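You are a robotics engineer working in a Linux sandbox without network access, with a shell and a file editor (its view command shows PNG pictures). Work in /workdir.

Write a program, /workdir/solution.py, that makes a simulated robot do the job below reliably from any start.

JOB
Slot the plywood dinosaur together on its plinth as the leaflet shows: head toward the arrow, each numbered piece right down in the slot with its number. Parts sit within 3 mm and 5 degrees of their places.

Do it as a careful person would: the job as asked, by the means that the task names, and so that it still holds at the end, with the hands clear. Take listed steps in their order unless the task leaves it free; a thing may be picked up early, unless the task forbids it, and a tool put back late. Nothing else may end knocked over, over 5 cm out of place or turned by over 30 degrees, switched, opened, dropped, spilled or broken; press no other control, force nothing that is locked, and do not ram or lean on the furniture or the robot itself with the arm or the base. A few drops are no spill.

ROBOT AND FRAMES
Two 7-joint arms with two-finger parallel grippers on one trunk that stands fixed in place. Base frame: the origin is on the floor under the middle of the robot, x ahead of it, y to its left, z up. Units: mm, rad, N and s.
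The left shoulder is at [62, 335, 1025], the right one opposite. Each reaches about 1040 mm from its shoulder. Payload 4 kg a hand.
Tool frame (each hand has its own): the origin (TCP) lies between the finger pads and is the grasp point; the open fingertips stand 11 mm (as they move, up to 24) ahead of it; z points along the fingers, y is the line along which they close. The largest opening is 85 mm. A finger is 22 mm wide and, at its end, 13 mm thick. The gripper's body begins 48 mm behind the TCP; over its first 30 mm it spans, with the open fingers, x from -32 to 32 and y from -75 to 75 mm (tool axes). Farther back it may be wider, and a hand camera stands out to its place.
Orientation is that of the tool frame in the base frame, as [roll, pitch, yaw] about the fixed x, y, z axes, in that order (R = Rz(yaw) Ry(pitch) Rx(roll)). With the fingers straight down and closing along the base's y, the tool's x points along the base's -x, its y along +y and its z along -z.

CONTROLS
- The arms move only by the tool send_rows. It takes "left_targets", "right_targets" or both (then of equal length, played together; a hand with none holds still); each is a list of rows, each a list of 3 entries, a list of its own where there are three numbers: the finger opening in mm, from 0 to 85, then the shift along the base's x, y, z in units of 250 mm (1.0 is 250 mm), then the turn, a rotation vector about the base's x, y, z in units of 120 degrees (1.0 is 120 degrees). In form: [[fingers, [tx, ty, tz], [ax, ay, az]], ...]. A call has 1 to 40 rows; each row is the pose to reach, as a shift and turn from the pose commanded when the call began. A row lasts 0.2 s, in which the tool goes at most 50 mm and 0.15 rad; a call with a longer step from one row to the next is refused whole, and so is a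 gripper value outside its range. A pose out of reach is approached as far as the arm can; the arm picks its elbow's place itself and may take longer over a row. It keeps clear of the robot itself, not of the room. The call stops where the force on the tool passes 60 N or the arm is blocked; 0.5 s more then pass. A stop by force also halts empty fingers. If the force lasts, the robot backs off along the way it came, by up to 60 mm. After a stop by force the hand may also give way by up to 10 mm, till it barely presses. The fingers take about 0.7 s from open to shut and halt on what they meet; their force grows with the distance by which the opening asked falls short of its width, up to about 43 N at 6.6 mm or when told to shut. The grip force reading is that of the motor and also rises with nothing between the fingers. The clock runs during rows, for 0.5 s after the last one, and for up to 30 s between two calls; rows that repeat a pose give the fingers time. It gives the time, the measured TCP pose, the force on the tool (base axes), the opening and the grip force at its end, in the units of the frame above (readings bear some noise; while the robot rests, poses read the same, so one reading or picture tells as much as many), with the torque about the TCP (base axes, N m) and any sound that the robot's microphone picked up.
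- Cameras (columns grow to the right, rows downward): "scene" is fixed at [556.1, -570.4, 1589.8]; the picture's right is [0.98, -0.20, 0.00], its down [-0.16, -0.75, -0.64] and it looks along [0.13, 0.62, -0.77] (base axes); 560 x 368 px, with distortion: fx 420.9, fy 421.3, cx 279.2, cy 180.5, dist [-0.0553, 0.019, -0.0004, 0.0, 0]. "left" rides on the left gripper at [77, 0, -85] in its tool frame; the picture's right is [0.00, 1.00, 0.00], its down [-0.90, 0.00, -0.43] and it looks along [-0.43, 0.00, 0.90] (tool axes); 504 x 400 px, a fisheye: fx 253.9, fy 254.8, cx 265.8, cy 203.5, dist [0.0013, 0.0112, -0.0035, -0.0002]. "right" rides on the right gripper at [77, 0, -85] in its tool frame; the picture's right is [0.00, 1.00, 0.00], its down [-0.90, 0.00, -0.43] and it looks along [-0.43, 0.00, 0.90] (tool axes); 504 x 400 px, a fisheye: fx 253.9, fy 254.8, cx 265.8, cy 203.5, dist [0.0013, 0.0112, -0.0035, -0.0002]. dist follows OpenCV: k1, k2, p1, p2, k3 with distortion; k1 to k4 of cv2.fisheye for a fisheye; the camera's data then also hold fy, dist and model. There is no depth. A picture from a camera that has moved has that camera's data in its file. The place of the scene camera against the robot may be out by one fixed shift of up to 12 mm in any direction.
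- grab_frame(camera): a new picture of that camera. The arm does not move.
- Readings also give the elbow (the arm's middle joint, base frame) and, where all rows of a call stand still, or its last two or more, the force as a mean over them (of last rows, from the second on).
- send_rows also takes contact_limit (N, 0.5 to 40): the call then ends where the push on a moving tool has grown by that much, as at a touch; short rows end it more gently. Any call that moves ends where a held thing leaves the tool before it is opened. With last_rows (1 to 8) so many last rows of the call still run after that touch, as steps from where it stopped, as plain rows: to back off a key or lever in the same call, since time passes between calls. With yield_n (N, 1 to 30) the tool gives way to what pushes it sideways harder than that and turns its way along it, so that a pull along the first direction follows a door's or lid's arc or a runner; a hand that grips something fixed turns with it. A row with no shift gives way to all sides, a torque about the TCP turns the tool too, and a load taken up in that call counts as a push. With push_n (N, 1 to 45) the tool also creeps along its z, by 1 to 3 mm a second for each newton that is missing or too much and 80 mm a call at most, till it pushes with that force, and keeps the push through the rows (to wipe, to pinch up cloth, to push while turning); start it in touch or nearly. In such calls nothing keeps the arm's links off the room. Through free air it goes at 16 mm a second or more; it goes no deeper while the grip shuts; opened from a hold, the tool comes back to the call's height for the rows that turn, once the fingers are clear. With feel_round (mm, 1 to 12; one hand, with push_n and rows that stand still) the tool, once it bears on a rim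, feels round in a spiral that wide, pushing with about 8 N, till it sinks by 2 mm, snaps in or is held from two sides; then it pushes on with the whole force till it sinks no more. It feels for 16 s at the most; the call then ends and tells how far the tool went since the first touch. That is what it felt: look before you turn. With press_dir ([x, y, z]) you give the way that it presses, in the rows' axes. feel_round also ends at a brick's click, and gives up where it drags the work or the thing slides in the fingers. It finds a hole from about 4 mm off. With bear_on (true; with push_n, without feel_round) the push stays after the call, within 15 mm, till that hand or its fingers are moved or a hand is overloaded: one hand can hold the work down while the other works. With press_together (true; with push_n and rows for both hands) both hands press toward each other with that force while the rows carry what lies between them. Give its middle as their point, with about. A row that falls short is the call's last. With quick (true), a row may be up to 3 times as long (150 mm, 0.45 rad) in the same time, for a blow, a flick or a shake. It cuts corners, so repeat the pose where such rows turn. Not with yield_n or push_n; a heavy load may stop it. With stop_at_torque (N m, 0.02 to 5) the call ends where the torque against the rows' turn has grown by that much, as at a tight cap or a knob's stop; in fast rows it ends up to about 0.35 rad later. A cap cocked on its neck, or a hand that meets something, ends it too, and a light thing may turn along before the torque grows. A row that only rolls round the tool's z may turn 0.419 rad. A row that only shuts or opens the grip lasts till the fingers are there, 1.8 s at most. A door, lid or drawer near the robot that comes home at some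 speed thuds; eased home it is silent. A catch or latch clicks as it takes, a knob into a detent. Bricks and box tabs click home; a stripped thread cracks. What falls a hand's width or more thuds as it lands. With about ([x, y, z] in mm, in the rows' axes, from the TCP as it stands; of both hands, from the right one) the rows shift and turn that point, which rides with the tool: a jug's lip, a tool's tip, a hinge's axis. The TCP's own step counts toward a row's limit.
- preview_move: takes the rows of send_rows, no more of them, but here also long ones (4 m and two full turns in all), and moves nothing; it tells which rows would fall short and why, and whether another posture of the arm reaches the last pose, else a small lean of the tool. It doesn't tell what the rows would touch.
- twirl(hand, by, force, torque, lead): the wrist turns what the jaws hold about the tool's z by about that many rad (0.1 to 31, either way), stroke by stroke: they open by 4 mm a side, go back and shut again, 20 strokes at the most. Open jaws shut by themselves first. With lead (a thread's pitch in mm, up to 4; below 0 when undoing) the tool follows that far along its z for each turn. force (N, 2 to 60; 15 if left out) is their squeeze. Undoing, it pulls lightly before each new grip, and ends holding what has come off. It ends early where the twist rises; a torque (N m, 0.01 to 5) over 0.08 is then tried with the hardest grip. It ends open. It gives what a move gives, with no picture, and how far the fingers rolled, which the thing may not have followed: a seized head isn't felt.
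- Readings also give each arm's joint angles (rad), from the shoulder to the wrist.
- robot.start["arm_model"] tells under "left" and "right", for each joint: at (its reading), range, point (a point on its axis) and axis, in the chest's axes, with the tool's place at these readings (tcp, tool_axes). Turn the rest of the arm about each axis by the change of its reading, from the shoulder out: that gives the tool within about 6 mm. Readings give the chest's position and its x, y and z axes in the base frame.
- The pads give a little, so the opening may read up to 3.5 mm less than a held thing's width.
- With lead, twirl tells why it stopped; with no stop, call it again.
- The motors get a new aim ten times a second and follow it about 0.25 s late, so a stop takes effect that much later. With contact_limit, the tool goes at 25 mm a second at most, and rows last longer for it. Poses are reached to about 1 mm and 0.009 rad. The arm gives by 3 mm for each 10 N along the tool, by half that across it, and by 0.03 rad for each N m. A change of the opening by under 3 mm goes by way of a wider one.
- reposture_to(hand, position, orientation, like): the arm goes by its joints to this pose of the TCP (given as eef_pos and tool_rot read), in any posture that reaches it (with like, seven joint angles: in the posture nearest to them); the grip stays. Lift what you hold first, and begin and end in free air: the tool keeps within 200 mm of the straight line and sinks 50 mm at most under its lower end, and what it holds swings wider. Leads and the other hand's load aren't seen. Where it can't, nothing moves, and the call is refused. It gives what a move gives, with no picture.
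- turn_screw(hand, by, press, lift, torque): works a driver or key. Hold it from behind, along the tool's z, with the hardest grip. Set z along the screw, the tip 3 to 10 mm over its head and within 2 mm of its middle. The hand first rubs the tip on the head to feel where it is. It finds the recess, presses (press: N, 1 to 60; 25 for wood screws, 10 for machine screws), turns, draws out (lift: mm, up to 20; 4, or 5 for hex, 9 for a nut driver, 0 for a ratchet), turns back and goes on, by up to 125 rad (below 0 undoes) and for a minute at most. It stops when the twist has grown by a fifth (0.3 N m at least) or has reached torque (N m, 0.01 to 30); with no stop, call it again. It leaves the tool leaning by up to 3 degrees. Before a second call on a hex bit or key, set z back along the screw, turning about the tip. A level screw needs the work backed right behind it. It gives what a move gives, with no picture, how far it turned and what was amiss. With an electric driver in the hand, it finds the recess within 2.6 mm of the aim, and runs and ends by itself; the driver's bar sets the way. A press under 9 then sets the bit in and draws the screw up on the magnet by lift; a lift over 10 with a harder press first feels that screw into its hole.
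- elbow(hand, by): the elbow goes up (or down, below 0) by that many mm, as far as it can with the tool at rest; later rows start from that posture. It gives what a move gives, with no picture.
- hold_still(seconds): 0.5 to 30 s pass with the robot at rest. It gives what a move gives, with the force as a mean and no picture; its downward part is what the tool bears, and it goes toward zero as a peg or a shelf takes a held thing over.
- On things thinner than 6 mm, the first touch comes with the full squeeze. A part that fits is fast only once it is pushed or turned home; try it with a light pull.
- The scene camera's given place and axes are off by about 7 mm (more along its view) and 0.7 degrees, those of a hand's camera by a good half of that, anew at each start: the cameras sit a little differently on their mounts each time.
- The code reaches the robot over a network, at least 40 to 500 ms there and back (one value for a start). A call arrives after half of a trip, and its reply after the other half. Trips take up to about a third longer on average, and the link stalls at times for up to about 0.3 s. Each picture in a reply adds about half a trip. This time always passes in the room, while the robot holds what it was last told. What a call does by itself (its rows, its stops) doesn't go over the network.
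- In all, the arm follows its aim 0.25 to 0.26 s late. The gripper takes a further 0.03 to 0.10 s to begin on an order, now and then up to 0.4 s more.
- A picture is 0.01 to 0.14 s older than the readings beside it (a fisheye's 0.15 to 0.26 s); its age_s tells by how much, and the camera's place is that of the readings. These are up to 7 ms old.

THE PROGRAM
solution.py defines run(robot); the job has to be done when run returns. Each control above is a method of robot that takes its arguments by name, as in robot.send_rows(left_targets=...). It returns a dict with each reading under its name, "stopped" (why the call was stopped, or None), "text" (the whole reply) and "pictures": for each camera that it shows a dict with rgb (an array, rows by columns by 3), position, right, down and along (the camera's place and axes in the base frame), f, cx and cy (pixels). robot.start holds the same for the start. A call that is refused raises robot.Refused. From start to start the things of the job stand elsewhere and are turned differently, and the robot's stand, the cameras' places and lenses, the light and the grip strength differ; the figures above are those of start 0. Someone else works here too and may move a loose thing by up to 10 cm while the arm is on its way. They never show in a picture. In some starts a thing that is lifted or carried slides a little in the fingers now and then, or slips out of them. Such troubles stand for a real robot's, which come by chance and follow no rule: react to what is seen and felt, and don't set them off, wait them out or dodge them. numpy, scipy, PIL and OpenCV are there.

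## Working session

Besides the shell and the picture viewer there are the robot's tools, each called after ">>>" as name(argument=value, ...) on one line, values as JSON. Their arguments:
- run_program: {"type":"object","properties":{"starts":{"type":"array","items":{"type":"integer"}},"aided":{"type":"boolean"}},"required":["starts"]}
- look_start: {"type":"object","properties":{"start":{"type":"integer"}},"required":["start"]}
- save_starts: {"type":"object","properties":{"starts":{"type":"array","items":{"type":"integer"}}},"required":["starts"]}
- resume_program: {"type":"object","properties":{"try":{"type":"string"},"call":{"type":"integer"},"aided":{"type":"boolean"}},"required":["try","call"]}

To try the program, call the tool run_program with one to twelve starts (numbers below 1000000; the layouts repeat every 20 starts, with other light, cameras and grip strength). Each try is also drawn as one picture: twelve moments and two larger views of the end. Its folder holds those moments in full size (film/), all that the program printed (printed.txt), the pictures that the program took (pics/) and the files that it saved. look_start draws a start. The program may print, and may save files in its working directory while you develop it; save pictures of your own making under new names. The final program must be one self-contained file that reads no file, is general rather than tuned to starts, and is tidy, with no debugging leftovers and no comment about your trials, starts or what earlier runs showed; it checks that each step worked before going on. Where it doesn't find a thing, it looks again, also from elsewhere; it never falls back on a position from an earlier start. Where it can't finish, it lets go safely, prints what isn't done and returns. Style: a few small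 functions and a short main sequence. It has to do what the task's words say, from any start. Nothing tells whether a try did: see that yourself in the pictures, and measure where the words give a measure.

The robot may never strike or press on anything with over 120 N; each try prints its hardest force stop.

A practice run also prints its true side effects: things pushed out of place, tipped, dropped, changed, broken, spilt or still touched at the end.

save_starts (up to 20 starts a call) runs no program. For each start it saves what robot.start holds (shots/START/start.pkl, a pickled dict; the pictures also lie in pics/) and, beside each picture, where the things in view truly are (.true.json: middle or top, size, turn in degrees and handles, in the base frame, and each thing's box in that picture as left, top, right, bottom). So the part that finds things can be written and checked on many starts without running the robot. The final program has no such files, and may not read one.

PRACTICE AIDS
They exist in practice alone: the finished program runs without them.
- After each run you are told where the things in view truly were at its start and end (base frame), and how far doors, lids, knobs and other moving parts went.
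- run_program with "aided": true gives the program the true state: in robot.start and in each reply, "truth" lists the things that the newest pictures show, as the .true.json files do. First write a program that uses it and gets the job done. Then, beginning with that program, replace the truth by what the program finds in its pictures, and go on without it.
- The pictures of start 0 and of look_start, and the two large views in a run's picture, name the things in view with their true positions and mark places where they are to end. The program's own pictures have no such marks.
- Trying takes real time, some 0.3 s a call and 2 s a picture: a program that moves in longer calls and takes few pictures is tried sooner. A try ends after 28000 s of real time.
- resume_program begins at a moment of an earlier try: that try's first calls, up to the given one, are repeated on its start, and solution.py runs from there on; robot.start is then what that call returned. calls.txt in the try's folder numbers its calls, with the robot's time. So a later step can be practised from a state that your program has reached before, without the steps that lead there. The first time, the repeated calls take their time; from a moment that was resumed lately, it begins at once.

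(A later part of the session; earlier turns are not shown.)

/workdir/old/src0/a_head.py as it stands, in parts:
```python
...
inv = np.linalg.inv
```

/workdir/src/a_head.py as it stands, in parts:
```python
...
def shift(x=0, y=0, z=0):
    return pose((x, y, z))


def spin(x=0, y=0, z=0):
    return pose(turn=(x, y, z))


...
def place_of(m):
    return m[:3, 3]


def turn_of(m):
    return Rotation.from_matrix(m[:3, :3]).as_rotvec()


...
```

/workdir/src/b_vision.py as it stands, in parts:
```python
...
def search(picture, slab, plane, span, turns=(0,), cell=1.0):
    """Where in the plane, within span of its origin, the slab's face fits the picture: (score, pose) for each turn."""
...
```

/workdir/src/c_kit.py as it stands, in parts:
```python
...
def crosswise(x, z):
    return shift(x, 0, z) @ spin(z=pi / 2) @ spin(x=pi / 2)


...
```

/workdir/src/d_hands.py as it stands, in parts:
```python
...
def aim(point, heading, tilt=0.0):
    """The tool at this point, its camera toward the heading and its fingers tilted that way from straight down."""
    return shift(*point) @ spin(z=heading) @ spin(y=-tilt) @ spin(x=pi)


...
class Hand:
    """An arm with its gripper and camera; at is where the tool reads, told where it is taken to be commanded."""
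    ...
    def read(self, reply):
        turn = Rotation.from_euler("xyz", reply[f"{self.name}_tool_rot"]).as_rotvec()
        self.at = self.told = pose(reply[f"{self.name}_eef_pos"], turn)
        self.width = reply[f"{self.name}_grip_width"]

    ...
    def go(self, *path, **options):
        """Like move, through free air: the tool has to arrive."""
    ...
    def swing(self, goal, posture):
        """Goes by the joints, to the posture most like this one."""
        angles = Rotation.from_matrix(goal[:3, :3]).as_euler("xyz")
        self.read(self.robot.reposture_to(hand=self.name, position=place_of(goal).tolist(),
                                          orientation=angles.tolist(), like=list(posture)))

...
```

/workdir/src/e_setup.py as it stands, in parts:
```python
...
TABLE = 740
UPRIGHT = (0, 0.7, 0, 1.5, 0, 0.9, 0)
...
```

```bash
cd /workdir && cat > lg.py <<'EOF'
import sys,pickle,numpy as np
np.set_printoptions(suppress=True,linewidth=220,precision=1)
S,L=pickle.load(open('runs/'+sys.argv[1]+'/log.pkl','rb'))
a,b=int(sys.argv[2]),int(sys.argv[3])
for i,(n,kw,o) in list(enumerate(L))[a:b]:
    if isinstance(o,str): print(i,n,'REFUSED',o); continue
    h=kw.get('hand') or kw.get('camera') or ('left' if 'left_targets' in kw else 'right')
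    if n=='grab_frame':
        t=[x for x in o.get('truth',[]) if 'plinth' in x['name']]
        print(i,n,h,[(np.round(x.get('middle',x.get('top'))),x.get('turn')) for x in t]); continue
    ex={k:v for k,v in kw.items() if k not in('left_targets','right_targets','hand','like','position','orientation')}
    print(i,n[:6],h[0],'t%.0f'%o['time_s'],len(kw.get(h+'_targets',[])),np.array(o[h+'_eef_pos']),'w',o[h+'_grip_width'],'F',np.array(o[h+'_ft_force']),ex,(o['stopped'] or '')[:50])
EOF
python lg.py 010_start8 140 175; echo; python lg.py 010_start1 125 165; ls runs/010_start8; cat runs/010_start8/printed.txt | head -60
```

```text
calls.txt
film
film.png
fit00.jpg
fit01.jpg
fit02.jpg
fit03.jpg
fit04.jpg
fit05.jpg
fit06.jpg
fit07.jpg
fit08.jpg
fit09.jpg
fit10.jpg
fit11.jpg
fit12.jpg
fit13.jpg
fit14.jpg
fit15.jpg
fit16.jpg
fit17.jpg
fit18.jpg
fit19.jpg
log.pkl
pics
printed.txt
solution.py
plinth 0.6415048786630131 [690.17 -56.13 758.  ] 65.01391927054945
plinth 0.7133114768717533 [ 540.34 -103.38  758.  ] 116.71763592959105
plinth 0.6414751444219116 [ 584.02 -173.77  758.  ] 168.83997870823416
plinth 0.6731796282135586 [ 661.9  -182.75  758.  ] -147.17012714576543
plinth 0.5711922800084124 [ 644.3  -121.18  758.  ] -136.84572291851316
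plinth 0.5631229524707435 [629.6 -66.5 758. ] -136.95013617449703
calibrate 0.5769946187480133 [628.22 -68.95 757.53] [ 3.33 -0.56  6.12 -5.13 -4.27  3.72]
calibrate 0.7126824193273472 [627.55 -68.93 759.94] [-3.39  1.23  6.13 -1.65 -4.37 -1.15]
rack [671.48 224.58 754.  ] 0.0
  survey shoulder rib (3) 0.92 [587.42 108.73 746.5 ]
  survey belly rib (5) 0.9 [699.11 110.78 747.  ]
  survey flank rib (6) 0.88 [587.4  347.19 746.76]
  survey chest rib (4) 0.87 [699.24 346.78 746.92]
  survey horns (1) 0.87 [699.04 195.82 746.51]
  survey spine 0.86 [642.69 225.66 747.16]
  survey loin rib (7) 0.84 [587.26 254.99 746.32]
  survey large tail bone (8) 0.81 [699.43 257.34 746.1 ]
  survey small tail bone (9) 0.81 [587.96 183.86 746.2 ]
  survey frill (2) 0.76 [755.68 342.45 746.77]
  survey fore legs 0.55 [755.05 228.96 746.68]
  survey hind legs 0.52 [755.03 116.67 746.89]
fore legs
  stands 0.6144064944237471 [754.85 228.86 746.61]
  picked fore legs 6.3 [-0.04  1.94  0.08]
  sight [0.58 0.78] slide [ 0.87  1.34 -0.06 -0.01 -0.06  0.15] model [627.14 -68.64 759.7 ] seat [-0.  0.  0.]
  above [ 2.28 14.31 -0.47]
  down False [0.83 0.61 1.93] [-1.5, 0.2, 4.1]
  check [0.55 0.76] [-0.07  0.17 -0.51] [ 0.12  0.07 -0.04]
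hind legs
  stands 0.6089460759478457 [754.64 116.33 746.69]
  picked hind legs 6.1 [ 0.73 -0.74  1.88]
  sight [0.61 0.49 0.63] slide [-1.97 -0.87 -0.06 -0.12  0.04  0.15] model [626.59 -70.64 759.32] seat [0. 0. 0.]
  above [-0.97 14.87 -1.44]
  down False [0.73 0.14 0.45] [-1.1, 0.6, 4.0]
  check [0.57 0.48 0.64] [-0.1   0.51  0.04] [-0.45 -0.32  0.23]
spine
  stands 0.897513145989328 [642.19 226.07 747.33]
   STOP 155 stopped (right hand): the force on the tool passed its limit at 68 N (the readings are from after the stop); t
  picked spine 5.8 [-0.09  2.9   0.12]
  sight [0.05 0.06 0.1  0.56] slide [ 1.45 -2.07 -0.02 -0.12  0.03 -0.57] model [623.95 -69.11 759.36] seat [-0.4  -0.41  0.12]
  above [-1.72 38.01  0.2 ]
  down False [-1.1  -2.8  -1.66] [0.2, 0.0, -0.1]
  check [0.07 0.09 0.1  0.21] [-3.18 -3.09 -3.32] [-0.66 -0.22  3.94]
shoulder rib (3)
  stands 0.8518518518518519 [587.27 108.8  746.47]
  picked shoulder rib (3) 5.9 [-1.71  0.11 -0.3 ]
  sight [0.04 0.1  0.06 0.08 0.85] slide [ 0.17  0.34 -0.09  0.12  0.03  0.05] model [620.67 -70.17 759.25] seat [ 0.38 -0.11  0.2 ]
  above [-1.42 36.09 -0.84]
  down False [-1.58 -3.81 -0.43] [0.8, -0.4, 0.3]
  check [0.05 0.12 0.08 0.08 0.31] [ 1.08 -4.24  0.42] [ 0.09 -0.19 -0.64]
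chest rib (4)
  stands 0.8335792390172353 [698.21 346.81 746.44]
  picked chest rib (4) 6.0 [-0.09 -0.17 -1.48]
  sight [0.03 0.06 0.05 0.09 0.16 0.82] slide [-0.4   0.17 -0.04  0.03  0.01 -0.2 ] model [619.67 -73.36 759.01] seat [-0.4   0.04 -0.01]
  above [ 1.37 34.43 -1.89]
  down False [ 0.54 -3.76  0.98] [-0.6, 0.6, 0.6]
  check [0.03 0.11 0.07 0.07 0.22 0.26] [-2.94  0.49 -3.37] [-0.88 -0.81  4.41]
belly rib (5)
  stands 0.8442211055276382 [699.59 110.77 747.  ]
  picked belly rib (5) 5.9 [-0.45 -0.26  1.67]AttributeError: 'NoneType' object has no attribute 'rint'

The above exception was the direct cause of the following exception:

Traceback (most recent call last):
  File "/workdir/lg.py", line 10, in <module>
    print(i,n,h,[(np.round(x.get('middle',x.get('top'))),x.get('turn')) for x in t]); continue
                  ~~~~~~~~^^^^^^^^^^^^^^^^^^^^^^^^^^^^^^
TypeError: loop of ufunc does not support argument 0 of type NoneType which has no callable rint method
AttributeError: 'NoneType' object has no attribute 'rint'

The above exception was the direct cause of the following exception:

Traceback (most recent call last):
  File "/workdir/lg.py", line 10, in <module>
    print(i,n,h,[(np.round(x.get('middle',x.get('top'))),x.get('turn')) for x in t]); continue
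                  ~~~~~~~~^^^^^^^^^^^^^^^^^^^^^^^^^^^^^^
TypeError: loop of ufunc does not support argument 0 of type NoneType which has no callable rint method
```

```bash
cd /workdir && python - <<'EOF'
import pickle
S,L=pickle.load(open('runs/010_start8/log.pkl','rb'))
for n,kw,o in L:
    if n=='grab_frame':
        print(o['truth'][:3]); break
EOF
sed -i "s/np.round(x.get('middle',x.get('top'))),x.get('turn'))/[x[k] for k in x if k in ('centre','center','middle','top','turn','yaw','pos','position')])/" lg.py
python lg.py 010_start8 140 170; echo; python lg.py 010_start1 125 160
```

```text
[{'name': 'model plinth', 'centre': [689.0, -60.0, 749.0], 'size': [190.0, 104.0, 18.0], 'yaw': 65.0, 'tilt': 0, 'foot_top_z': [740.0, 758.0]}, {'name': 'fore leg piece', 'centre': [755.0, 229.0, 790.0], 'size': [66.0, 6.0, 87.0], 'yaw': -90.0, 'tilt': 0, 'foot_top_z': [746.0, 833.0]}, {'name': 'hind leg piece', 'centre': [755.0, 117.0, 790.0], 'size': [82.0, 6.0, 87.0], 'yaw': -90.0, 'tilt': 0, 'foot_top_z': [746.0, 833.0]}]
140 grab_frame right [[[627.0, -71.0, 749.0], -137.0]]
141 send_r l t284 2 [ 570.6 -100.6  840. ] w 6.1 F [-0.4  0.1 -0.3] {} 
142 send_r l t286 6 [ 570.2 -103.5  825.3] w 6.1 F [-1.1  0.6  4. ] {'contact_limit': 8} 
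143 send_r l t288 2 [ 570.2 -103.4  825.3] w 10.1 F [0.5 0.3 0.6] {} 
144 send_r l t290 6 [ 569.1 -102.3  873.4] w 10.1 F [ 0.2 -0.2 -0.1] {} 
145 send_r l t291 2 [ 570.7 -104.2  878.6] w 10.1 F [-0.7 -0.7  0.7] {} 
146 grab_frame left [[[627.0, -71.0, 749.0], -137.0]]
147 grab_frame right [[[627.0, -71.0, 749.0], -137.0]]
148 send_r l t292 3 [571.4 -99.9 941.9] w 10.1 F [-0.2 -0.4  0.9] {} 
149 send_r l t293 2 [ 569.8 -105.9  939.5] w 10.1 F [0.  0.2 0.5] {} 
150 repost l t296 0 [537.5 287.1 902.4] w 10.1 F [-0.5 -0.1 -1.1] {} 
151 send_r l t297 2 [563.5 286.2 869.5] w 26.0 F [ 0.6 -0.6  0.5] {} 
152 grab_frame left [[[627.0, -71.0, 749.0], -137.0]]
153 repost l t303 0 [ 519.5  400.  1020.4] w 26.0 F [ 0.3  0.4 -0.9] {} 
154 repost r t306 0 [726.5  -9.6 830.9] w 86.1 F [-2.4 -6.6  5.6] {} stopped (right hand): the force on the tool passed
155 send_r r t310 12 [643.3 212.4 834.2] w 26.2 F [-0.2 -0.1 -0.7] {} 
156 send_r r t313 7 [642.8 215.1 792.1] w 26.2 F [-0.3  0.3  0.3] {'contact_limit': 8} 
157 send_r r t314 2 [642.6 215.2 792.1] w 5.8 F [ 0.4 -0.1 -0.1] {} 
158 send_r r t316 3 [644.5 213.  807.3] w 5.8 F [-0.2 -0.2  0. ] {} 
159 send_r r t317 3 [643.  213.7 895.2] w 5.8 F [ 0.1  0.3 -0.1] {} 
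160 send_r r t319 8 [614.  -79.6 892.6] w 5.8 F [-0.6  0.1 -1.3] {} 
161 send_r r t320 2 [617.6 -79.9 892.7] w 5.8 F [-0.3  0.1  1.2] {} 
162 repost l t326 0 [597.1  50.6 935.5] w 26.0 F [ 0.2 -0.7 -0.9] {} 
163 send_r r t326 2 [618.8 -78.9 898.6] w 5.8 F [-1.1 -0.5 -1. ] {} 
164 grab_frame right [[[819.0, -41.0, 749.0], -101.0]]
165 grab_frame left [[[819.0, -41.0, 749.0], -101.0]]
166 send_r r t328 2 [616.8 -75.2 883.9] w 5.8 F [1.  0.5 0.1] {} 
167 send_r r t331 12 [617.5 -77.2 843.1] w 5.8 F [ 0.2  0.  -0.1] {'contact_limit': 8} 
168 send_r r t332 2 [617.5 -77.2 843.1] w 10.0 F [-0.3 -0.1  0.5] {} 
169 send_r r t334 6 [618.7 -77.5 894.8] w 10.0 F [-0.7  0.4 -0.4] {} 

125 grab_frame right [[[624.0, -222.0, 749.0], -129.0]]
126 send_r l t272 3 [ 570.4 -258.   940.7] w 10.1 F [-0.4 -0.4  0.3] {} 
127 repost l t276 0 [537.6 136.1 901.4] w 10.1 F [-1.   0.4  0.3] {} 
128 send_r l t277 2 [563.8 136.1 870.7] w 25.8 F [ 0.6  0.3 -0.2] {} 
129 grab_frame left [[[624.0, -222.0, 749.0], -129.0]]
130 repost l t284 0 [ 520.   400.1 1020.5] w 25.8 F [0.3 0.  0.7] {} 
131 repost r t293 0 [642.5  67.6 935.5] w 85.3 F [-0.3  0.9  0.1] {} 
132 send_r r t294 4 [643.3  67.6 835.9] w 25.7 F [ 1.1  0.4 -0.5] {} 
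133 send_r r t297 7 [643.1  67.  794.4] w 25.7 F [-0.8  0.2 -0.4] {'contact_limit': 8} 
134 send_r r t299 2 [643.2  67.  794.4] w 5.9 F [0.9 0.1 0.3] {} 
135 send_r r t300 3 [643.1  67.1 809.1] w 5.9 F [ 1.1  0.  -0.2] {} 
136 send_r r t302 3 [641.8  66.8 896.2] w 5.9 F [-0.1  0.5  0.4] {} 
137 send_r r t304 8 [ 618.9 -228.4  895. ] w 5.9 F [-0.6  0.4  0.1] {} 
138 repost l t310 0 [ 579.2 -105.2  935. ] w 25.8 F [-0.2 -0.2  0.1] {} 
139 send_r r t312 2 [ 619.3 -227.9  900.8] w 5.9 F [-0.3 -0.3 -0.3] {} 
140 grab_frame right [[[621.0, -206.0, 749.0], -122.0]]
141 grab_frame left [[[621.0, -206.0, 749.0], -122.0]]
142 send_r r t314 2 [ 621.4 -227.5  884.2] w 5.9 F [ 0.1  0.3 -1.1] {} 
143 send_r r t316 12 [ 621.6 -227.3  881.5] w 5.9 F [ 0.3  0.4 -0.3] {'contact_limit': 8} stopped in row 4 (right hand): the force on the to
144 send_r r t317 2 [ 622.2 -227.1  900.6] w 5.9 F [-0.1  0.  -1.1] {} 
145 grab_frame right [[[621.0, -206.0, 749.0], -122.0]]
146 grab_frame left [[[621.0, -206.0, 749.0], -122.0]]
147 send_r r t320 2 [ 623.2 -224.8  885.9] w 5.9 F [0.  0.2 0.2] {} 
148 send_r r t322 12 [ 623.2 -223.6  876.1] w 5.9 F [-0.1  0.1  0.2] {'contact_limit': 8} stopped in row 6 (right hand): the force on the to
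149 send_r r t323 2 [ 621.2 -227.   902.4] w 5.9 F [-0.2  0.6 -0.8] {} 
150 grab_frame right [[[621.0, -206.0, 749.0], -122.0]]
151 grab_frame left [[[621.0, -206.0, 749.0], -122.0]]
152 send_r r t326 2 [ 622.  -223.6  888.8] w 5.9 F [ 0.2  0.4 -0.2] {} 
153 send_r r t328 12 [ 622.3 -222.8  875.4] w 5.9 F [-0.6 -0.1 -2. ] {'contact_limit': 8} stopped in row 7 (right hand): the force on the to
154 send_r r t329 2 [ 621.2 -225.   904.9] w 5.9 F [ 0.1 -0.5 -0.3] {} 
155 grab_frame right [[[621.0, -206.0, 749.0], -122.0]]
156 grab_frame left [[[621.0, -206.0, 749.0], -122.0]]
157 send_r r t332 2 [ 625.2 -221.7  891.6] w 5.9 F [0.1 0.2 7. ] {} 
158 send_r r t333 2 [ 625.6 -221.7  888. ] w 5.9 F [-0.8  1.2  7.2] {} 
159 send_r r t335 12 [ 629.1 -219.5  878. ] w 5.9 F [0.7 0.7 0.9] {'contact_limit': 8} stopped in row 6 (right hand): the force on the to
```

```bash
cd /workdir && for r in 009_start17 010_start0 010_start1 010_start2 010_start4 010_start8 010_start9; do echo == $r; grep -h "sight" runs/$r/printed.txt | python -c "
import sys,re,numpy as np
o=[]
for l in sys.stdin:
    m=re.search(r'sight \[(.*?)\] slide \[(.*?)\]',l)
    if m:
        s=np.array(m[1].split(),float); v=np.array(m[2].split(),float); o.append('(%.2f %.1f %.1f %.1f)'%(s[-1],v[0],v[1],v[5]))
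print(' '.join(o))"; done
cat > moved.py <<'EOF'
import sys,pickle,numpy as np
for r in sys.argv[1:]:
    S,L=pickle.load(open('runs/'+r+'/log.pkl','rb')); last={}
    print('==',r)
    for i,o in [(-1,S)]+[(i,o) for i,(n,kw,o) in enumerate(L) if isinstance(o,dict) and n=='grab_frame']:
        for t in o.get('truth',[]):
            if 'centre' not in t: continue
            c=np.array(t['centre']); k=t['name']
            if k in last and np.linalg.norm(c-last[k][0])>4 and last[k][0][2]<800 and c[2]<800 and 'leg' not in k: print('  ',last[k][1],'->',i,k,last[k][0],c,t['yaw'],t['tilt'])
            last[k]=(c,i)
EOF
python moved.py 010_start0 010_start2 010_start4 010_start9 | cut -c1-120 | head -70
```

```text
== 009_start17
(0.72 -0.2 -1.9 3.4) (0.62 1.1 2.2 -0.2) (0.58 2.2 0.4 0.2) (0.60 0.7 -0.1 -0.4) (0.86 0.0 -1.2 0.1) (0.84 -1.7 -0.2 0.3) (0.79 -1.1 2.3 0.3) (0.82 -0.6 0.6 0.5) (0.82 -0.7 0.2 -0.2) (0.83 -2.2 0.5 -0.1) (0.79 -0.5 -0.2 -0.2) (0.65 -0.7 1.4 -0.5) (0.67 -1.3 2.1 -0.0) (0.66 -2.9 2.7 0.1)
== 010_start0
(0.16 -0.4 -0.2 -0.1)
== 010_start1
(0.70 -0.6 1.2 0.1) (0.58 -0.1 0.7 0.1) (0.64 0.1 -0.4 0.3) (0.62 -2.5 -0.9 0.1) (0.62 0.8 -2.0 0.6) (0.62 1.8 0.5 0.5) (0.60 -2.7 -1.8 -0.2) (0.80 1.9 -0.4 0.0) (0.82 -0.5 2.1 -0.7) (0.67 -1.0 -2.3 0.2) (0.62 2.5 0.7 0.2) (0.70 -1.6 1.5 -0.0) (0.65 2.7 0.5 -0.0) (0.65 -1.3 -5.4 0.0) (0.66 -0.4 2.6 0.3) (0.63 3.1 2.9 -0.2) (0.65 -3.0 -1.4 -0.3) (0.78 -1.6 1.1 -0.1) (0.75 1.0 -0.8 -0.1) (0.71 1.0 2.6 0.2) (0.73 -0.6 -0.0 -0.0) (0.64 0.9 -0.6 0.4) (0.77 -0.9 1.4 -0.6) (0.81 -2.3 1.9 0.2) (0.76 0.6 -1.1 0.7) (0.49 3.4 -0.1 0.2)
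== 010_start2
(0.75 0.4 0.9 0.1) (0.58 -0.4 -0.1 -0.1) (0.56 1.4 1.1 0.2) (0.79 0.4 -0.7 0.1) (0.80 -1.6 -0.1 0.3) (0.78 0.0 0.2 0.0) (0.82 -1.0 1.0 0.2) (0.88 -0.7 0.6 0.6) (0.83 -0.9 0.2 0.3) (0.83 -1.4 0.6 -0.2) (0.73 -1.2 1.6 -0.8) (0.64 0.0 -0.1 0.2)
== 010_start4
(0.70 -1.3 1.1 0.2) (0.76 0.4 0.3 0.2) (0.57 -1.7 1.2 0.3) (0.61 0.1 -0.0 -0.3) (0.56 0.8 1.0 0.2) (0.80 -0.9 -0.1 -0.2) (0.76 -0.3 -0.6 0.2) (0.78 -2.5 -1.0 0.2) (0.77 -1.3 0.0 0.2) (0.78 -1.0 1.6 0.1) (0.76 -0.1 -0.8 -0.3) (0.70 -0.0 -1.1 -0.4) (0.67 -1.2 -0.9 0.1) (0.59 -1.1 -2.4 -0.1)
== 010_start8
(0.78 0.9 1.3 0.1) (0.63 -2.0 -0.9 0.1) (0.56 1.4 -2.1 -0.6) (0.85 0.2 0.3 0.1) (0.82 -0.4 0.2 -0.2) (0.86 0.3 -2.2 0.3) (0.88 -2.2 0.3 -0.3) (0.82 -0.7 0.6 -0.1) (0.67 -1.0 1.6 0.1) (0.65 -0.9 1.3 -0.1)
== 010_start9
(0.75 -0.3 1.2 0.3) (0.56 -1.1 -0.3 0.1) (0.61 -0.6 -0.0 0.3) (0.80 0.4 -0.6 0.0) (0.82 -1.4 -1.0 0.2) (0.80 -2.0 0.6 -0.1) (0.84 0.1 -0.3 0.4) (0.76 -1.2 0.6 0.1) (0.80 0.4 -0.1 -0.1) (0.80 0.2 0.1 0.1) (0.69 0.0 -0.2 0.0) (0.74 0.1 -0.7 0.0) (0.71 -0.6 0.0 -0.2)
== 010_start0
   2 -> 2 planet gear [ 596. -430.  747.] [ 681. -435.  747.] -83.0 0
   2 -> 4 planet gear [ 681. -435.  747.] [ 596. -430.  747.] -90.0 0
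   4 -> 18 model plinth [697. -93. 749.] [ 637. -229.  749.] -157.0 0
   18 -> 31 model plinth [ 637. -229.  749.] [ 649. -175.  749.] -140.0 0
   31 -> 45 model plinth [ 649. -175.  749.] [ 632. -157.  749.] -135.0 0
   45 -> 53 model plinth [ 632. -157.  749.] [ 622. -114.  749.] -135.0 0
   59 -> 59 planet gear [ 596. -430.  747.] [ 681. -435.  747.] -83.0 0
   59 -> 59 planet gear [ 681. -435.  747.] [ 721. -520.  747.] -76.0 0
   59 -> 61 planet gear [ 721. -520.  747.] [ 596. -430.  747.] -90.0 0
   61 -> 61 planet gear [ 596. -430.  747.] [ 681. -435.  747.] -83.0 0
   61 -> 64 planet gear [ 681. -435.  747.] [ 596. -430.  747.] -90.0 0
   64 -> 64 planet gear [ 596. -430.  747.] [ 681. -435.  747.] -83.0 0
   64 -> 66 planet gear [ 681. -435.  747.] [ 596. -430.  747.] -90.0 0
   66 -> 66 planet gear [ 596. -430.  747.] [ 681. -435.  747.] -83.0 0
   66 -> 68 planet gear [ 681. -435.  747.] [ 596. -430.  747.] -90.0 0
   68 -> 68 planet gear [ 596. -430.  747.] [ 681. -435.  747.] -83.0 0
   68 -> 70 planet gear [ 681. -435.  747.] [ 596. -430.  747.] -90.0 0
   70 -> 70 planet gear [ 596. -430.  747.] [ 681. -435.  747.] -83.0 0
   70 -> 72 planet gear [ 681. -435.  747.] [ 596. -430.  747.] -90.0 0
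   72 -> 72 planet gear [ 596. -430.  747.] [ 681. -435.  747.] -83.0 0
   72 -> 77 planet gear [ 681. -435.  747.] [ 596. -430.  747.] -90.0 0
   79 -> 79 planet gear [ 596. -430.  747.] [ 681. -435.  747.] -83.0 0
   79 -> 81 planet gear [ 681. -435.  747.] [ 596. -430.  747.] -90.0 0
   81 -> 81 planet gear [ 596. -430.  747.] [ 681. -435.  747.] -83.0 0
   99 -> 99 planet gear [ 681. -435.  747.] [ 596. -430.  747.] -90.0 0
== 010_start2
   -1 -> -1 planet gear [ 596. -380.  747.] [ 681. -385.  747.] -83.0 0
   -1 -> 2 planet gear [ 681. -385.  747.] [ 596. -380.  747.] -90.0 0
   2 -> 2 planet gear [ 596. -380.  747.] [ 681. -385.  747.] -83.0 0
   2 -> 4 planet gear [ 681. -385.  747.] [ 596. -380.  747.] -90.0 0
   4 -> 4 planet gear [ 596. -380.  747.] [ 681. -385.  747.] -83.0 0
   4 -> 17 model plinth [ 706. -144.  749.] [541. -96. 749.] 114.0 0
   4 -> 17 planet gear [ 681. -385.  747.] [ 596. -380.  747.] -90.0 0
   17 -> 17 planet gear [ 596. -380.  747.] [ 681. -385.  747.] -83.0 0
   17 -> 31 model plinth [541. -96. 749.] [ 574. -170.  749.] 167.0 0
   17 -> 31 planet gear [ 681. -385.  747.] [ 596. -380.  747.] -90.0 0
   31 -> 31 planet gear [ 596. -380.  747.] [ 681. -385.  747.] -83.0 0
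   31 -> 45 model plinth [ 574. -170.  749.] [ 658. -180.  749.] -144.0 0
   31 -> 45 planet gear [ 681. -385.  747.] [ 596. -380.  747.] -90.0 0
   45 -> 45 planet gear [ 596. -380.  747.] [ 681. -385.  747.] -83.0 0
   45 -> 60 model plinth [ 658. -180.  749.] [ 645. -110.  749.] -134.0 0
   45 -> 60 planet gear [ 681. -385.  747.] [ 596. -380.  747.] -90.0 0
   60 -> 60 planet gear [ 596. -380.  747.] [ 681. -385.  747.] -83.0 0
   60 -> 68 model plinth [ 645. -110.  749.] [ 650. -121.  749.] -136.0 0
   60 -> 68 planet gear [ 681. -385.  747.] [ 596. -380.  747.] -90.0 0
   68 -> 68 planet gear [ 596. -380.  747.] [ 681. -385.  747.] -83.0 0
   68 -> 76 model plinth [ 650. -121.  749.] [626. -64. 749.] -136.0 0
   68 -> 76 planet gear [ 681. -385.  747.] [ 596. -380.  747.] -90.0 0
   76 -> 76 planet gear [ 596. -380.  747.] [ 681. -385.  747.] -83.0 0
   76 -> 78 planet gear [ 681. -385.  747.] [ 596. -380.  747.] -90.0 0
   78 -> 78 planet gear [ 596. -380.  747.] [ 681. -385.  747.] -83.0 0
   78 -> 80 planet gear [ 681. -385.  747.] [ 596. -380.  747.] -90.0 0
   80 -> 80 planet gear [ 596. -380.  747.] [ 681. -385.  747.] -83.0 0
   80 -> 82 planet gear [ 681. -385.  747.] [ 596. -380.  747.] -90.0 0
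   82 -> 82 planet gear [ 596. -380.  747.] [ 681. -385.  747.] -83.0 0
   82 -> 82 planet gear [ 681. -385.  747.] [ 721. -470.  747.] -76.0 0
   82 -> 84 planet gear [ 721. -470.  747.] [ 596. -380.  747.] -90.0 0
   84 -> 84 planet gear [ 596. -380.  747.] [ 681. -385.  747.] -83.0 0
   84 -> 84 planet gear [ 681. -385.  747.] [ 721. -470.  747.] -76.0 0
   84 -> 87 planet gear [ 721. -470.  747.] [ 596. -380.  747.] -90.0 0
   87 -> 87 planet gear [ 596. -380.  747.] [ 681. -385.  747.] -83.0 0
   87 -> 89 planet gear [ 681. -385.  747.] [ 596. -380.  747.] -90.0 0
   89 -> 89 planet gear [ 596. -380.  747.] [ 681. -385.  747.] -83.0 0
   89 -> 91 planet gear [ 681. -385.  747.] [ 596. -380.  747.] -90.0 0
   91 -> 91 planet gear [ 596. -380.  747.] [ 681. -385.  747.] -83.0 0
   91 -> 93 planet gear [ 681. -385.  747.] [ 596. -380.  747.] -90.0 0
   93 -> 93 planet gear [ 596. -380.  747.] [ 681. -385.  747.] -83.0 0
   93 -> 95 planet gear [ 681. -385.  747.] [ 596. -380.  747.] -90.0 0
   95 -> 95 planet gear [ 596. -380.  747.] [ 681. -385.  747.] -83.0 0Traceback (most recent call last):
  File "/workdir/moved.py", line 9, in <module>
    if k in last and np.linalg.norm(c-last[k][0])>4 and last[k][0][2]<800 and c[2]<800 and 'leg' not in k: print('  ',last[k][1],'->',i,k,last[k][0],c,t['yaw'],t['tilt'])
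                                                                                                           ~~~~~^^^^^^^^^^^^^^^^^^^^^^^^^^^^^^^^^^^^^^^^^^^^^^^^^^^^^^^^^^
BrokenPipeError: [Errno 32] Broken pipe
```

```bash
cd /workdir && sed -i "s/if 'centre' not in t: continue/if 'centre' not in t or 'gear' in t['name'] or 'plug' in t['name']: continue/; s/ and 'leg' not in k//" moved.py; python moved.py 009_start17 010_start0 010_start1 010_start2 010_start4 010_start8 010_start9 | cut -c1-110 | grep -v "leg piece \[755" | awk '!/plinth/ || $1>70' ; tail -12 runs/010_start0/printed.txt; python lg.py 010_start0 84 115
```

```text
== 009_start17
== 010_start0
== 010_start1
   129 -> 140 model plinth [ 624. -222.  749.] [ 621. -206.  749.] -122.0 0
   129 -> 140 fore leg piece [ 664. -173.  789.] [ 654. -152.  789.] -32.0 0
   129 -> 140 hind leg piece [ 584. -271.  789.] [ 589. -260.  789.] -31.0 0
   279 -> 283 chest rib [ 633. -201.  782.] [ 628. -199.  761.] 100.0 90
== 010_start2
== 010_start4
== 010_start8
   152 -> 164 model plinth [627. -71. 749.] [819. -41. 749.] -101.0 0
   152 -> 164 fore leg piece [673. -28. 789.] [832.  21. 789.] -11.0 0
   152 -> 164 hind leg piece [ 581. -115.  789.] [ 807. -102.  789.] -11.0 0
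== 010_start9
   314 -> 318 hind leg piece [ 583. -112.  790.] [ 582. -107.  790.] -46.0 3
   319 -> 325 model plinth [628. -61. 749.] [631. -58. 749.] -135.0 0
   319 -> 325 hind leg piece [ 582. -107.  790.] [ 585. -104.  790.] -45.0 3
  File "solution.py", line 728, in run
    _run(robot)
    ~~~~^^^^^^^
  File "solution.py", line 695, in run
    model = insert(hand, piece, grip, model, built)
  File "solution.py", line 637, in insert
    hand.go(seat @ shift(y=piece.drop + 3) @ grip)
    ~~~~~~~^^^^^^^^^^^^^^^^^^^^^^^^^^^^^^^^^^^^^^^
  File "solution.py", line 390, in go
    raise Trouble(f"the {self.name} hand didn't get to its place")
<run_path>.Trouble: the left hand didn't get to its place
84 send_r l t186 4 [651.7 346.5 872.2] w 26.1 F [-0.4 -0.1  0.1] {} 
85 grab_frame left [[[622.0, -114.0, 749.0], -135.0]]
86 repost l t190 0 [650.5 240.  900.9] w 26.1 F [ 0.9 -0.1 -0.1] {} 
87 send_r l t191 2 [676.9 239.4 869.8] w 26.1 F [0.  0.1 0.3] {} 
88 grab_frame left [[[622.0, -114.0, 749.0], -135.0]]
89 repost r t200 0 [ 692.  -160.1  885.5] w 84.9 F [-0.5 -0.1  0.3] {} 
90 send_r r t201 3 [ 691.9 -160.7  824.6] w 84.9 F [ 0.2 -0.3 -0.2] {} 
91 send_r l t204 9 [756.  194.6 866.2] w 26.1 F [ 1.1 -0.5 -0.6] {} 
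92 send_r l t206 7 [755.  195.  824.7] w 26.1 F [ 0.7 -0.6 -0.5] {'contact_limit': 8} 
93 send_r l t208 2 [755.  195.1 824.8] w 5.8 F [ 0.1  0.1 -0.2] {} 
94 send_r l t209 3 [755.7 195.6 839.6] w 5.8 F [ 0.  -0.8  0.6] {} 
95 send_r l t210 3 [756.2 194.4 926.1] w 5.8 F [-0.9  0.   0. ] {} 
96 send_r l t212 8 [653.7 -57.4 926.8] w 5.8 F [ 0.2 -0.2 -0.3] {} 
97 send_r l t214 3 [654.7 -59.5 859.8] w 5.8 F [-0.4 -0.1  0.2] {} 
98 send_r l t215 2 [656.  -58.5 855.2] w 5.8 F [1.9 0.4 0.6] {} 
99 grab_frame left [[[622.0, -114.0, 749.0], -135.0]]
100 grab_frame right [[[622.0, -114.0, 749.0], -135.0]]
101 send_r l t216 2 [658.  -60.5 850.7] w 5.8 F [-3.7  2.3 12.4] {} 
102 send_r l t217 2 [656.7 -60.2 835.9] w 5.8 F [-1.1  1.8  8.7] {} 
103 send_r l t218 2 [657.7 -60.3 836.3] w 5.8 F [0.5 1.  3.6] {} 
```

```bash
cd /workdir && cat > e4.py <<'EOF'
def run(robot):
    np.set_printoptions(suppress=True, linewidth=200, precision=2)
    left, right = Hand(robot, "left"), Hand(robot, "right")
    left.other, right.other = right, left
    right.swing(aim((400, -500, TABLE + 300), 0), UPRIGHT)
    M = shift(620, -160, 858) @ spin(z=radians(228))
    h = left; R = {}
    def err(g): return np.r_[place_of(h.at) - place_of(g), 1000 * turn_of(h.at @ inv(g))]
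    def raw(d, n=1, **kw):
        rows = [[h.opening, (np.array(d) * (k + 1) / n / 250).tolist(), [0, 0, 0]] for k in range(n)]
        h.read(robot.send_rows(left_targets=rows + rows[-1:], **kw))
    for x in (-109, -42, 21, 87, 109):
        g = M @ crosswise(x, 110) @ spin(z=radians(20)) @ spin(x=pi / 2)
        h.swing(shift(z=80) @ g, UPRIGHT)
        h.go(g)
        e = [err(g)]
        for s in (0.5, 1, 2):
            h.read(robot.hold_still(seconds=s)); e.append(err(g))
        R['wait', x] = e
        for gain in (1.0, 0.5):
            h.go(shift(z=20) @ g); h.go(g); e = [err(g)]
            for k in range(6):
                raw(-gain * e[-1][:3]); e.append(err(g))
            R['servo', gain, x] = e
        for mode, kw in (('plain', {}), ('limit', dict(contact_limit=8))):
            h.go(shift(z=20) @ g); h.go(g); e = [err(g)]
            for k in range(1, 9):
                raw((0, 0, -3), 2, **kw); e.append(err(shift(z=-3 * k) @ g))
            R['down', mode, x] = e
    import pickle; pickle.dump(R, open('R.pkl', 'wb'))
EOF
cat src/a_head.py src/b_vision.py src/c_kit.py src/d_hands.py src/e_setup.py e4.py > solution.py
```

```text
(no output)
```

>>> run_program(starts=[17], aided=true)

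```text
start 17: the program ran to its end; ended at 277 s after 209 calls; force stops 0; side effects: none; picture: runs/011_start17/film.png
truly, at the start (base frame, mm): model plinth middle [704.0, -268.0, 749.0], turned 12.0 degrees; fore leg piece middle [755.0, 129.0, 790.0], turned -90.0 degrees; hind leg piece middle [755.0, 17.0, 790.0], turned -90.0 degrees; dinosaur spine middle [643.0, 125.0, 772.0], turned -90.0 degrees; horn piece middle [699.0, 96.0, 779.0], turned -90.0 degrees; neck frill middle [755.0, 243.0, 780.0], turned -90.0 degrees; shoulder rib middle [587.0, 9.0, 776.0], turned -90.0 degrees; chest rib middle [699.0, 247.0, 781.0], turned -90.0 degrees; belly rib middle [699.0, 11.0, 785.0], turned -90.0 degrees; flank rib middle [587.0, 247.0, 778.0], turned -90.0 degrees; loin rib middle [587.0, 155.0, 773.0], turned -90.0 degrees; large tail bone middle [699.0, 157.0, 769.0], turned -90.0 degrees; small tail bone middle [587.0, 83.0, 767.0], turned -90.0 degrees; green plug middle [562.0, 416.0, 746.0], turned 180.0 degrees; blue plug middle [605.0, 438.0, 746.0], turned 180.0 degrees; planet gear middle [596.0, -480.0, 747.0], turned -90.0 degrees
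truly, at the end (base frame, mm): model plinth middle [704.0, -268.0, 749.0], turned 12.0 degrees; fore leg piece middle [755.0, 129.0, 790.0], turned -90.0 degrees; hind leg piece middle [755.0, 17.0, 790.0], turned -90.0 degrees; dinosaur spine middle [643.0, 125.0, 772.0], turned -90.0 degrees; horn piece middle [699.0, 96.0, 779.0], turned -90.0 degrees; neck frill middle [755.0, 243.0, 780.0], turned -90.0 degrees; shoulder rib middle [587.0, 9.0, 776.0], turned -90.0 degrees; chest rib middle [699.0, 247.0, 781.0], turned -90.0 degrees; belly rib middle [699.0, 11.0, 785.0], turned -90.0 degrees; flank rib middle [587.0, 247.0, 778.0], turned -90.0 degrees; loin rib middle [587.0, 155.0, 773.0], turned -90.0 degrees; large tail bone middle [699.0, 157.0, 769.0], turned -90.0 degrees; small tail bone middle [587.0, 83.0, 767.0], turned -90.0 degrees; planet gear middle [596.0, -480.0, 747.0], turned -90.0 degrees; planet gear middle [681.0, -485.0, 747.0], turned -83.0 degrees; ring gear middle [611.0, -600.0, 747.0], turned -90.0 degrees
```

```bash
cd /workdir && python - <<'EOF'
import pickle,numpy as np
np.set_printoptions(suppress=True,linewidth=220,precision=1)
R=pickle.load(open('runs/011_start17/R.pkl','rb'))
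for kind in ('wait','servo','down'):
    for k,e in R.items():
        if k[0]==kind: print(k,' '.join('(%.1f %.1f %.1f)'%tuple(v[:3]) for v in e), '| rot',np.array(e)[-1,3:])
EOF
```

```text
('wait', -109) (-1.0 2.2 1.0) (-0.9 2.3 1.4) (-0.9 2.3 1.3) (-0.9 2.2 1.3) | rot [-5.1 -0.7  1.8]
('wait', -42) (1.4 -1.5 -1.6) (1.6 -1.3 -1.5) (1.6 -1.3 -1.6) (1.6 -1.3 -1.5) | rot [ 3.2  1.3 -2.4]
('wait', 21) (1.4 1.1 -2.0) (1.6 0.8 -1.3) (1.6 0.8 -1.4) (1.6 0.8 -1.4) | rot [4.9 7.8 3.5]
('wait', 87) (-1.6 0.9 1.4) (-1.3 1.0 1.6) (-1.3 1.0 1.6) (-1.2 1.0 1.6) | rot [-0.2 -2.4  3.6]
('wait', 109) (-0.6 2.6 -0.4) (-0.5 2.5 -0.5) (-0.5 2.5 -0.5) (-0.6 2.4 -0.5) | rot [1.  1.9 4.8]
('servo', 1.0, -109) (0.7 -0.9 -1.2) (0.9 -0.0 -0.2) (-0.3 -1.2 -0.1) (-0.5 0.6 0.9) (0.9 -0.7 -0.1) (-1.0 -0.3 0.3) (-0.0 0.6 0.0) | rot [ 0.5 -0.3 -2.8]
('servo', 0.5, -109) (-1.7 -0.7 0.4) (-0.5 -0.7 0.1) (-0.5 -0.7 0.2) (0.2 0.5 0.3) (0.4 -0.8 0.4) (1.4 0.5 -1.1) (0.5 0.3 0.2) | rot [-0.4  0.4 -4.2]
('servo', 1.0, -42) (-1.4 -0.8 0.1) (-0.0 0.8 0.4) (-0.0 0.8 0.4) (0.2 -1.1 -0.8) (-0.8 -0.1 0.0) (0.2 -0.2 0.8) (0.1 1.0 1.0) | rot [ 2.5  0.5 -2.4]
('servo', 0.5, -42) (-0.2 0.3 -0.4) (-0.1 0.4 -0.7) (-0.3 0.5 0.5) (-0.3 0.5 0.4) (0.9 -0.3 -0.8) (0.9 0.5 -0.4) (-0.0 0.3 0.6) | rot [-5.2  2.1  5.1]
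('servo', 1.0, 21) (0.7 -0.8 0.6) (-0.3 0.8 -0.5) (-0.4 0.0 1.1) (0.4 1.0 -1.0) (-0.5 -1.1 0.0) (0.4 0.4 -0.1) (0.6 -0.5 -0.4) | rot [-3.7 -1.9 -5.5]
('servo', 0.5, 21) (-0.2 0.7 -1.4) (-0.0 -0.4 -0.2) (-0.0 -0.4 -0.1) (-0.0 -0.4 -0.1) (-0.0 0.8 -0.5) (-0.0 -0.2 -0.2) (0.2 -0.2 0.8) | rot [ 5.3 -2.   3.9]
('servo', 1.0, 87) (-1.3 1.2 -1.0) (1.3 -0.5 -0.9) (0.2 -0.7 0.7) (0.2 -0.7 0.3) (0.4 -0.6 -0.6) (-0.1 -0.2 0.2) (0.0 -0.2 0.1) | rot [-0.5  7.3 -3.9]
('servo', 0.5, 87) (-0.6 1.6 -0.8) (0.6 0.4 -0.9) (0.7 -0.1 -0.1) (-0.3 -0.0 0.2) (-0.1 -0.6 -0.2) (-0.1 0.5 0.5) (-0.3 -1.0 0.4) | rot [ 1.2 -1.   4.6]
('servo', 1.0, 109) (0.2 -1.1 0.6) (0.2 0.0 1.3) (0.3 0.0 -1.1) (0.4 0.0 -0.8) (-0.6 -1.0 0.2) (0.3 -0.1 -0.1) (0.3 -0.1 -0.2) | rot [-1.6 -1.2 -0.1]
('servo', 0.5, 109) (0.0 0.0 -1.1) (1.2 0.2 -1.1) (-0.2 0.3 -0.1) (0.2 -0.8 -1.4) (0.2 -0.7 -0.1) (0.2 -0.7 -0.3) (-0.2 0.8 -0.7) | rot [0.3 1.2 1.8]
('down', 'plain', -109) (0.4 0.4 0.0) (-0.2 -0.5 -0.2) (-0.3 0.3 -0.6) (0.8 0.3 -0.9) (0.9 0.2 -1.2) (1.2 -0.4 -0.5) (0.5 -0.4 -1.6) (0.5 -0.3 -0.8) (-0.3 0.6 -1.2) | rot [1.7 1.3 5.2]
('down', 'limit', -109) (1.0 -0.7 -0.5) (-0.2 -0.7 1.7) (-0.8 -1.6 0.4) (-0.9 -0.9 -0.2) (-0.5 -0.9 0.8) (-0.2 -1.9 0.8) (0.1 -1.5 0.3) (-0.1 -1.6 0.3) (-0.2 -1.4 0.9) | rot [-0.2 -2.4 -3.4]
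('down', 'plain', -42) (0.5 0.4 -1.2) (0.7 0.2 -0.4) (-0.4 -0.6 -0.4) (-0.0 -0.9 -0.5) (0.2 -0.9 0.5) (-1.0 -1.9 0.4) (-0.4 -1.8 0.5) (-0.5 -0.6 0.6) (-0.2 -0.6 0.4) | rot [ 4.6 -4.1 -4.7]
('down', 'limit', -42) (-0.0 -0.6 1.1) (-0.0 -0.4 0.5) (1.0 -0.4 0.1) (1.1 -0.0 0.5) (0.3 -0.2 0.0) (0.1 1.0 0.9) (-0.6 0.3 -0.2) (-0.3 0.2 -0.3) (-0.5 -0.0 -1.4) | rot [-3.2  5.7  4.8]
('down', 'plain', 21) (1.3 1.1 -1.1) (0.4 0.4 -0.3) (-0.4 0.3 1.4) (-0.3 1.1 0.4) (-2.5 0.4 0.4) (-1.0 0.4 1.3) (-0.8 0.5 0.5) (-1.8 0.9 0.6) (-0.6 0.9 0.3) | rot [-3.1 -1.2 -5.5]
('down', 'limit', 21) (-1.9 -1.8 0.1) (-0.6 -1.8 0.6) (0.9 -1.5 0.4) (-0.2 -0.9 0.2) (0.1 -0.5 -0.9) (-0.1 -0.7 -1.5) (1.5 -0.6 -0.3) (1.4 -0.5 -0.3) (1.0 -0.6 -0.9) | rot [0.3 2.5 2.5]
('down', 'plain', 87) (-1.4 1.3 0.1) (-1.1 0.4 -0.5) (0.0 0.7 -0.3) (-0.1 0.5 0.3) (0.0 0.9 0.2) (-0.8 0.5 -0.1) (-0.8 0.3 -0.3) (-0.5 0.5 -0.2) (-0.3 0.7 -0.6) | rot [ 1.2 -1.  -4.4]
('down', 'limit', 87) (-0.6 1.8 0.7) (0.7 0.7 1.2) (0.8 0.4 1.3) (1.0 0.4 1.9) (0.9 -0.5 0.5) (0.9 -0.3 0.9) (0.7 -0.3 0.8) (0.0 -0.1 1.2) (1.1 -0.8 1.2) | rot [-0.4  0.4  4.8]
('down', 'plain', 109) (-0.1 -0.6 2.3) (-0.9 -0.2 0.6) (-0.8 -0.3 -0.8) (-0.7 -0.2 -0.9) (-0.7 -0.4 -0.8) (-0.5 -0.3 -1.1) (-0.4 -0.4 -1.0) (-0.4 -0.4 -0.7) (-0.5 0.8 -0.3) | rot [-1.7 -1.1 -5.2]
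('down', 'limit', 109) (0.3 0.9 -0.7) (0.5 0.6 -0.6) (1.9 -0.4 -0.3) (2.6 1.2 -0.3) (1.5 1.4 -1.3) (2.7 2.4 -2.4) (1.5 1.3 -1.5) (2.6 1.5 -1.5) (2.7 1.3 -1.0) | rot [ 1.7  1.3 -4.8]
```

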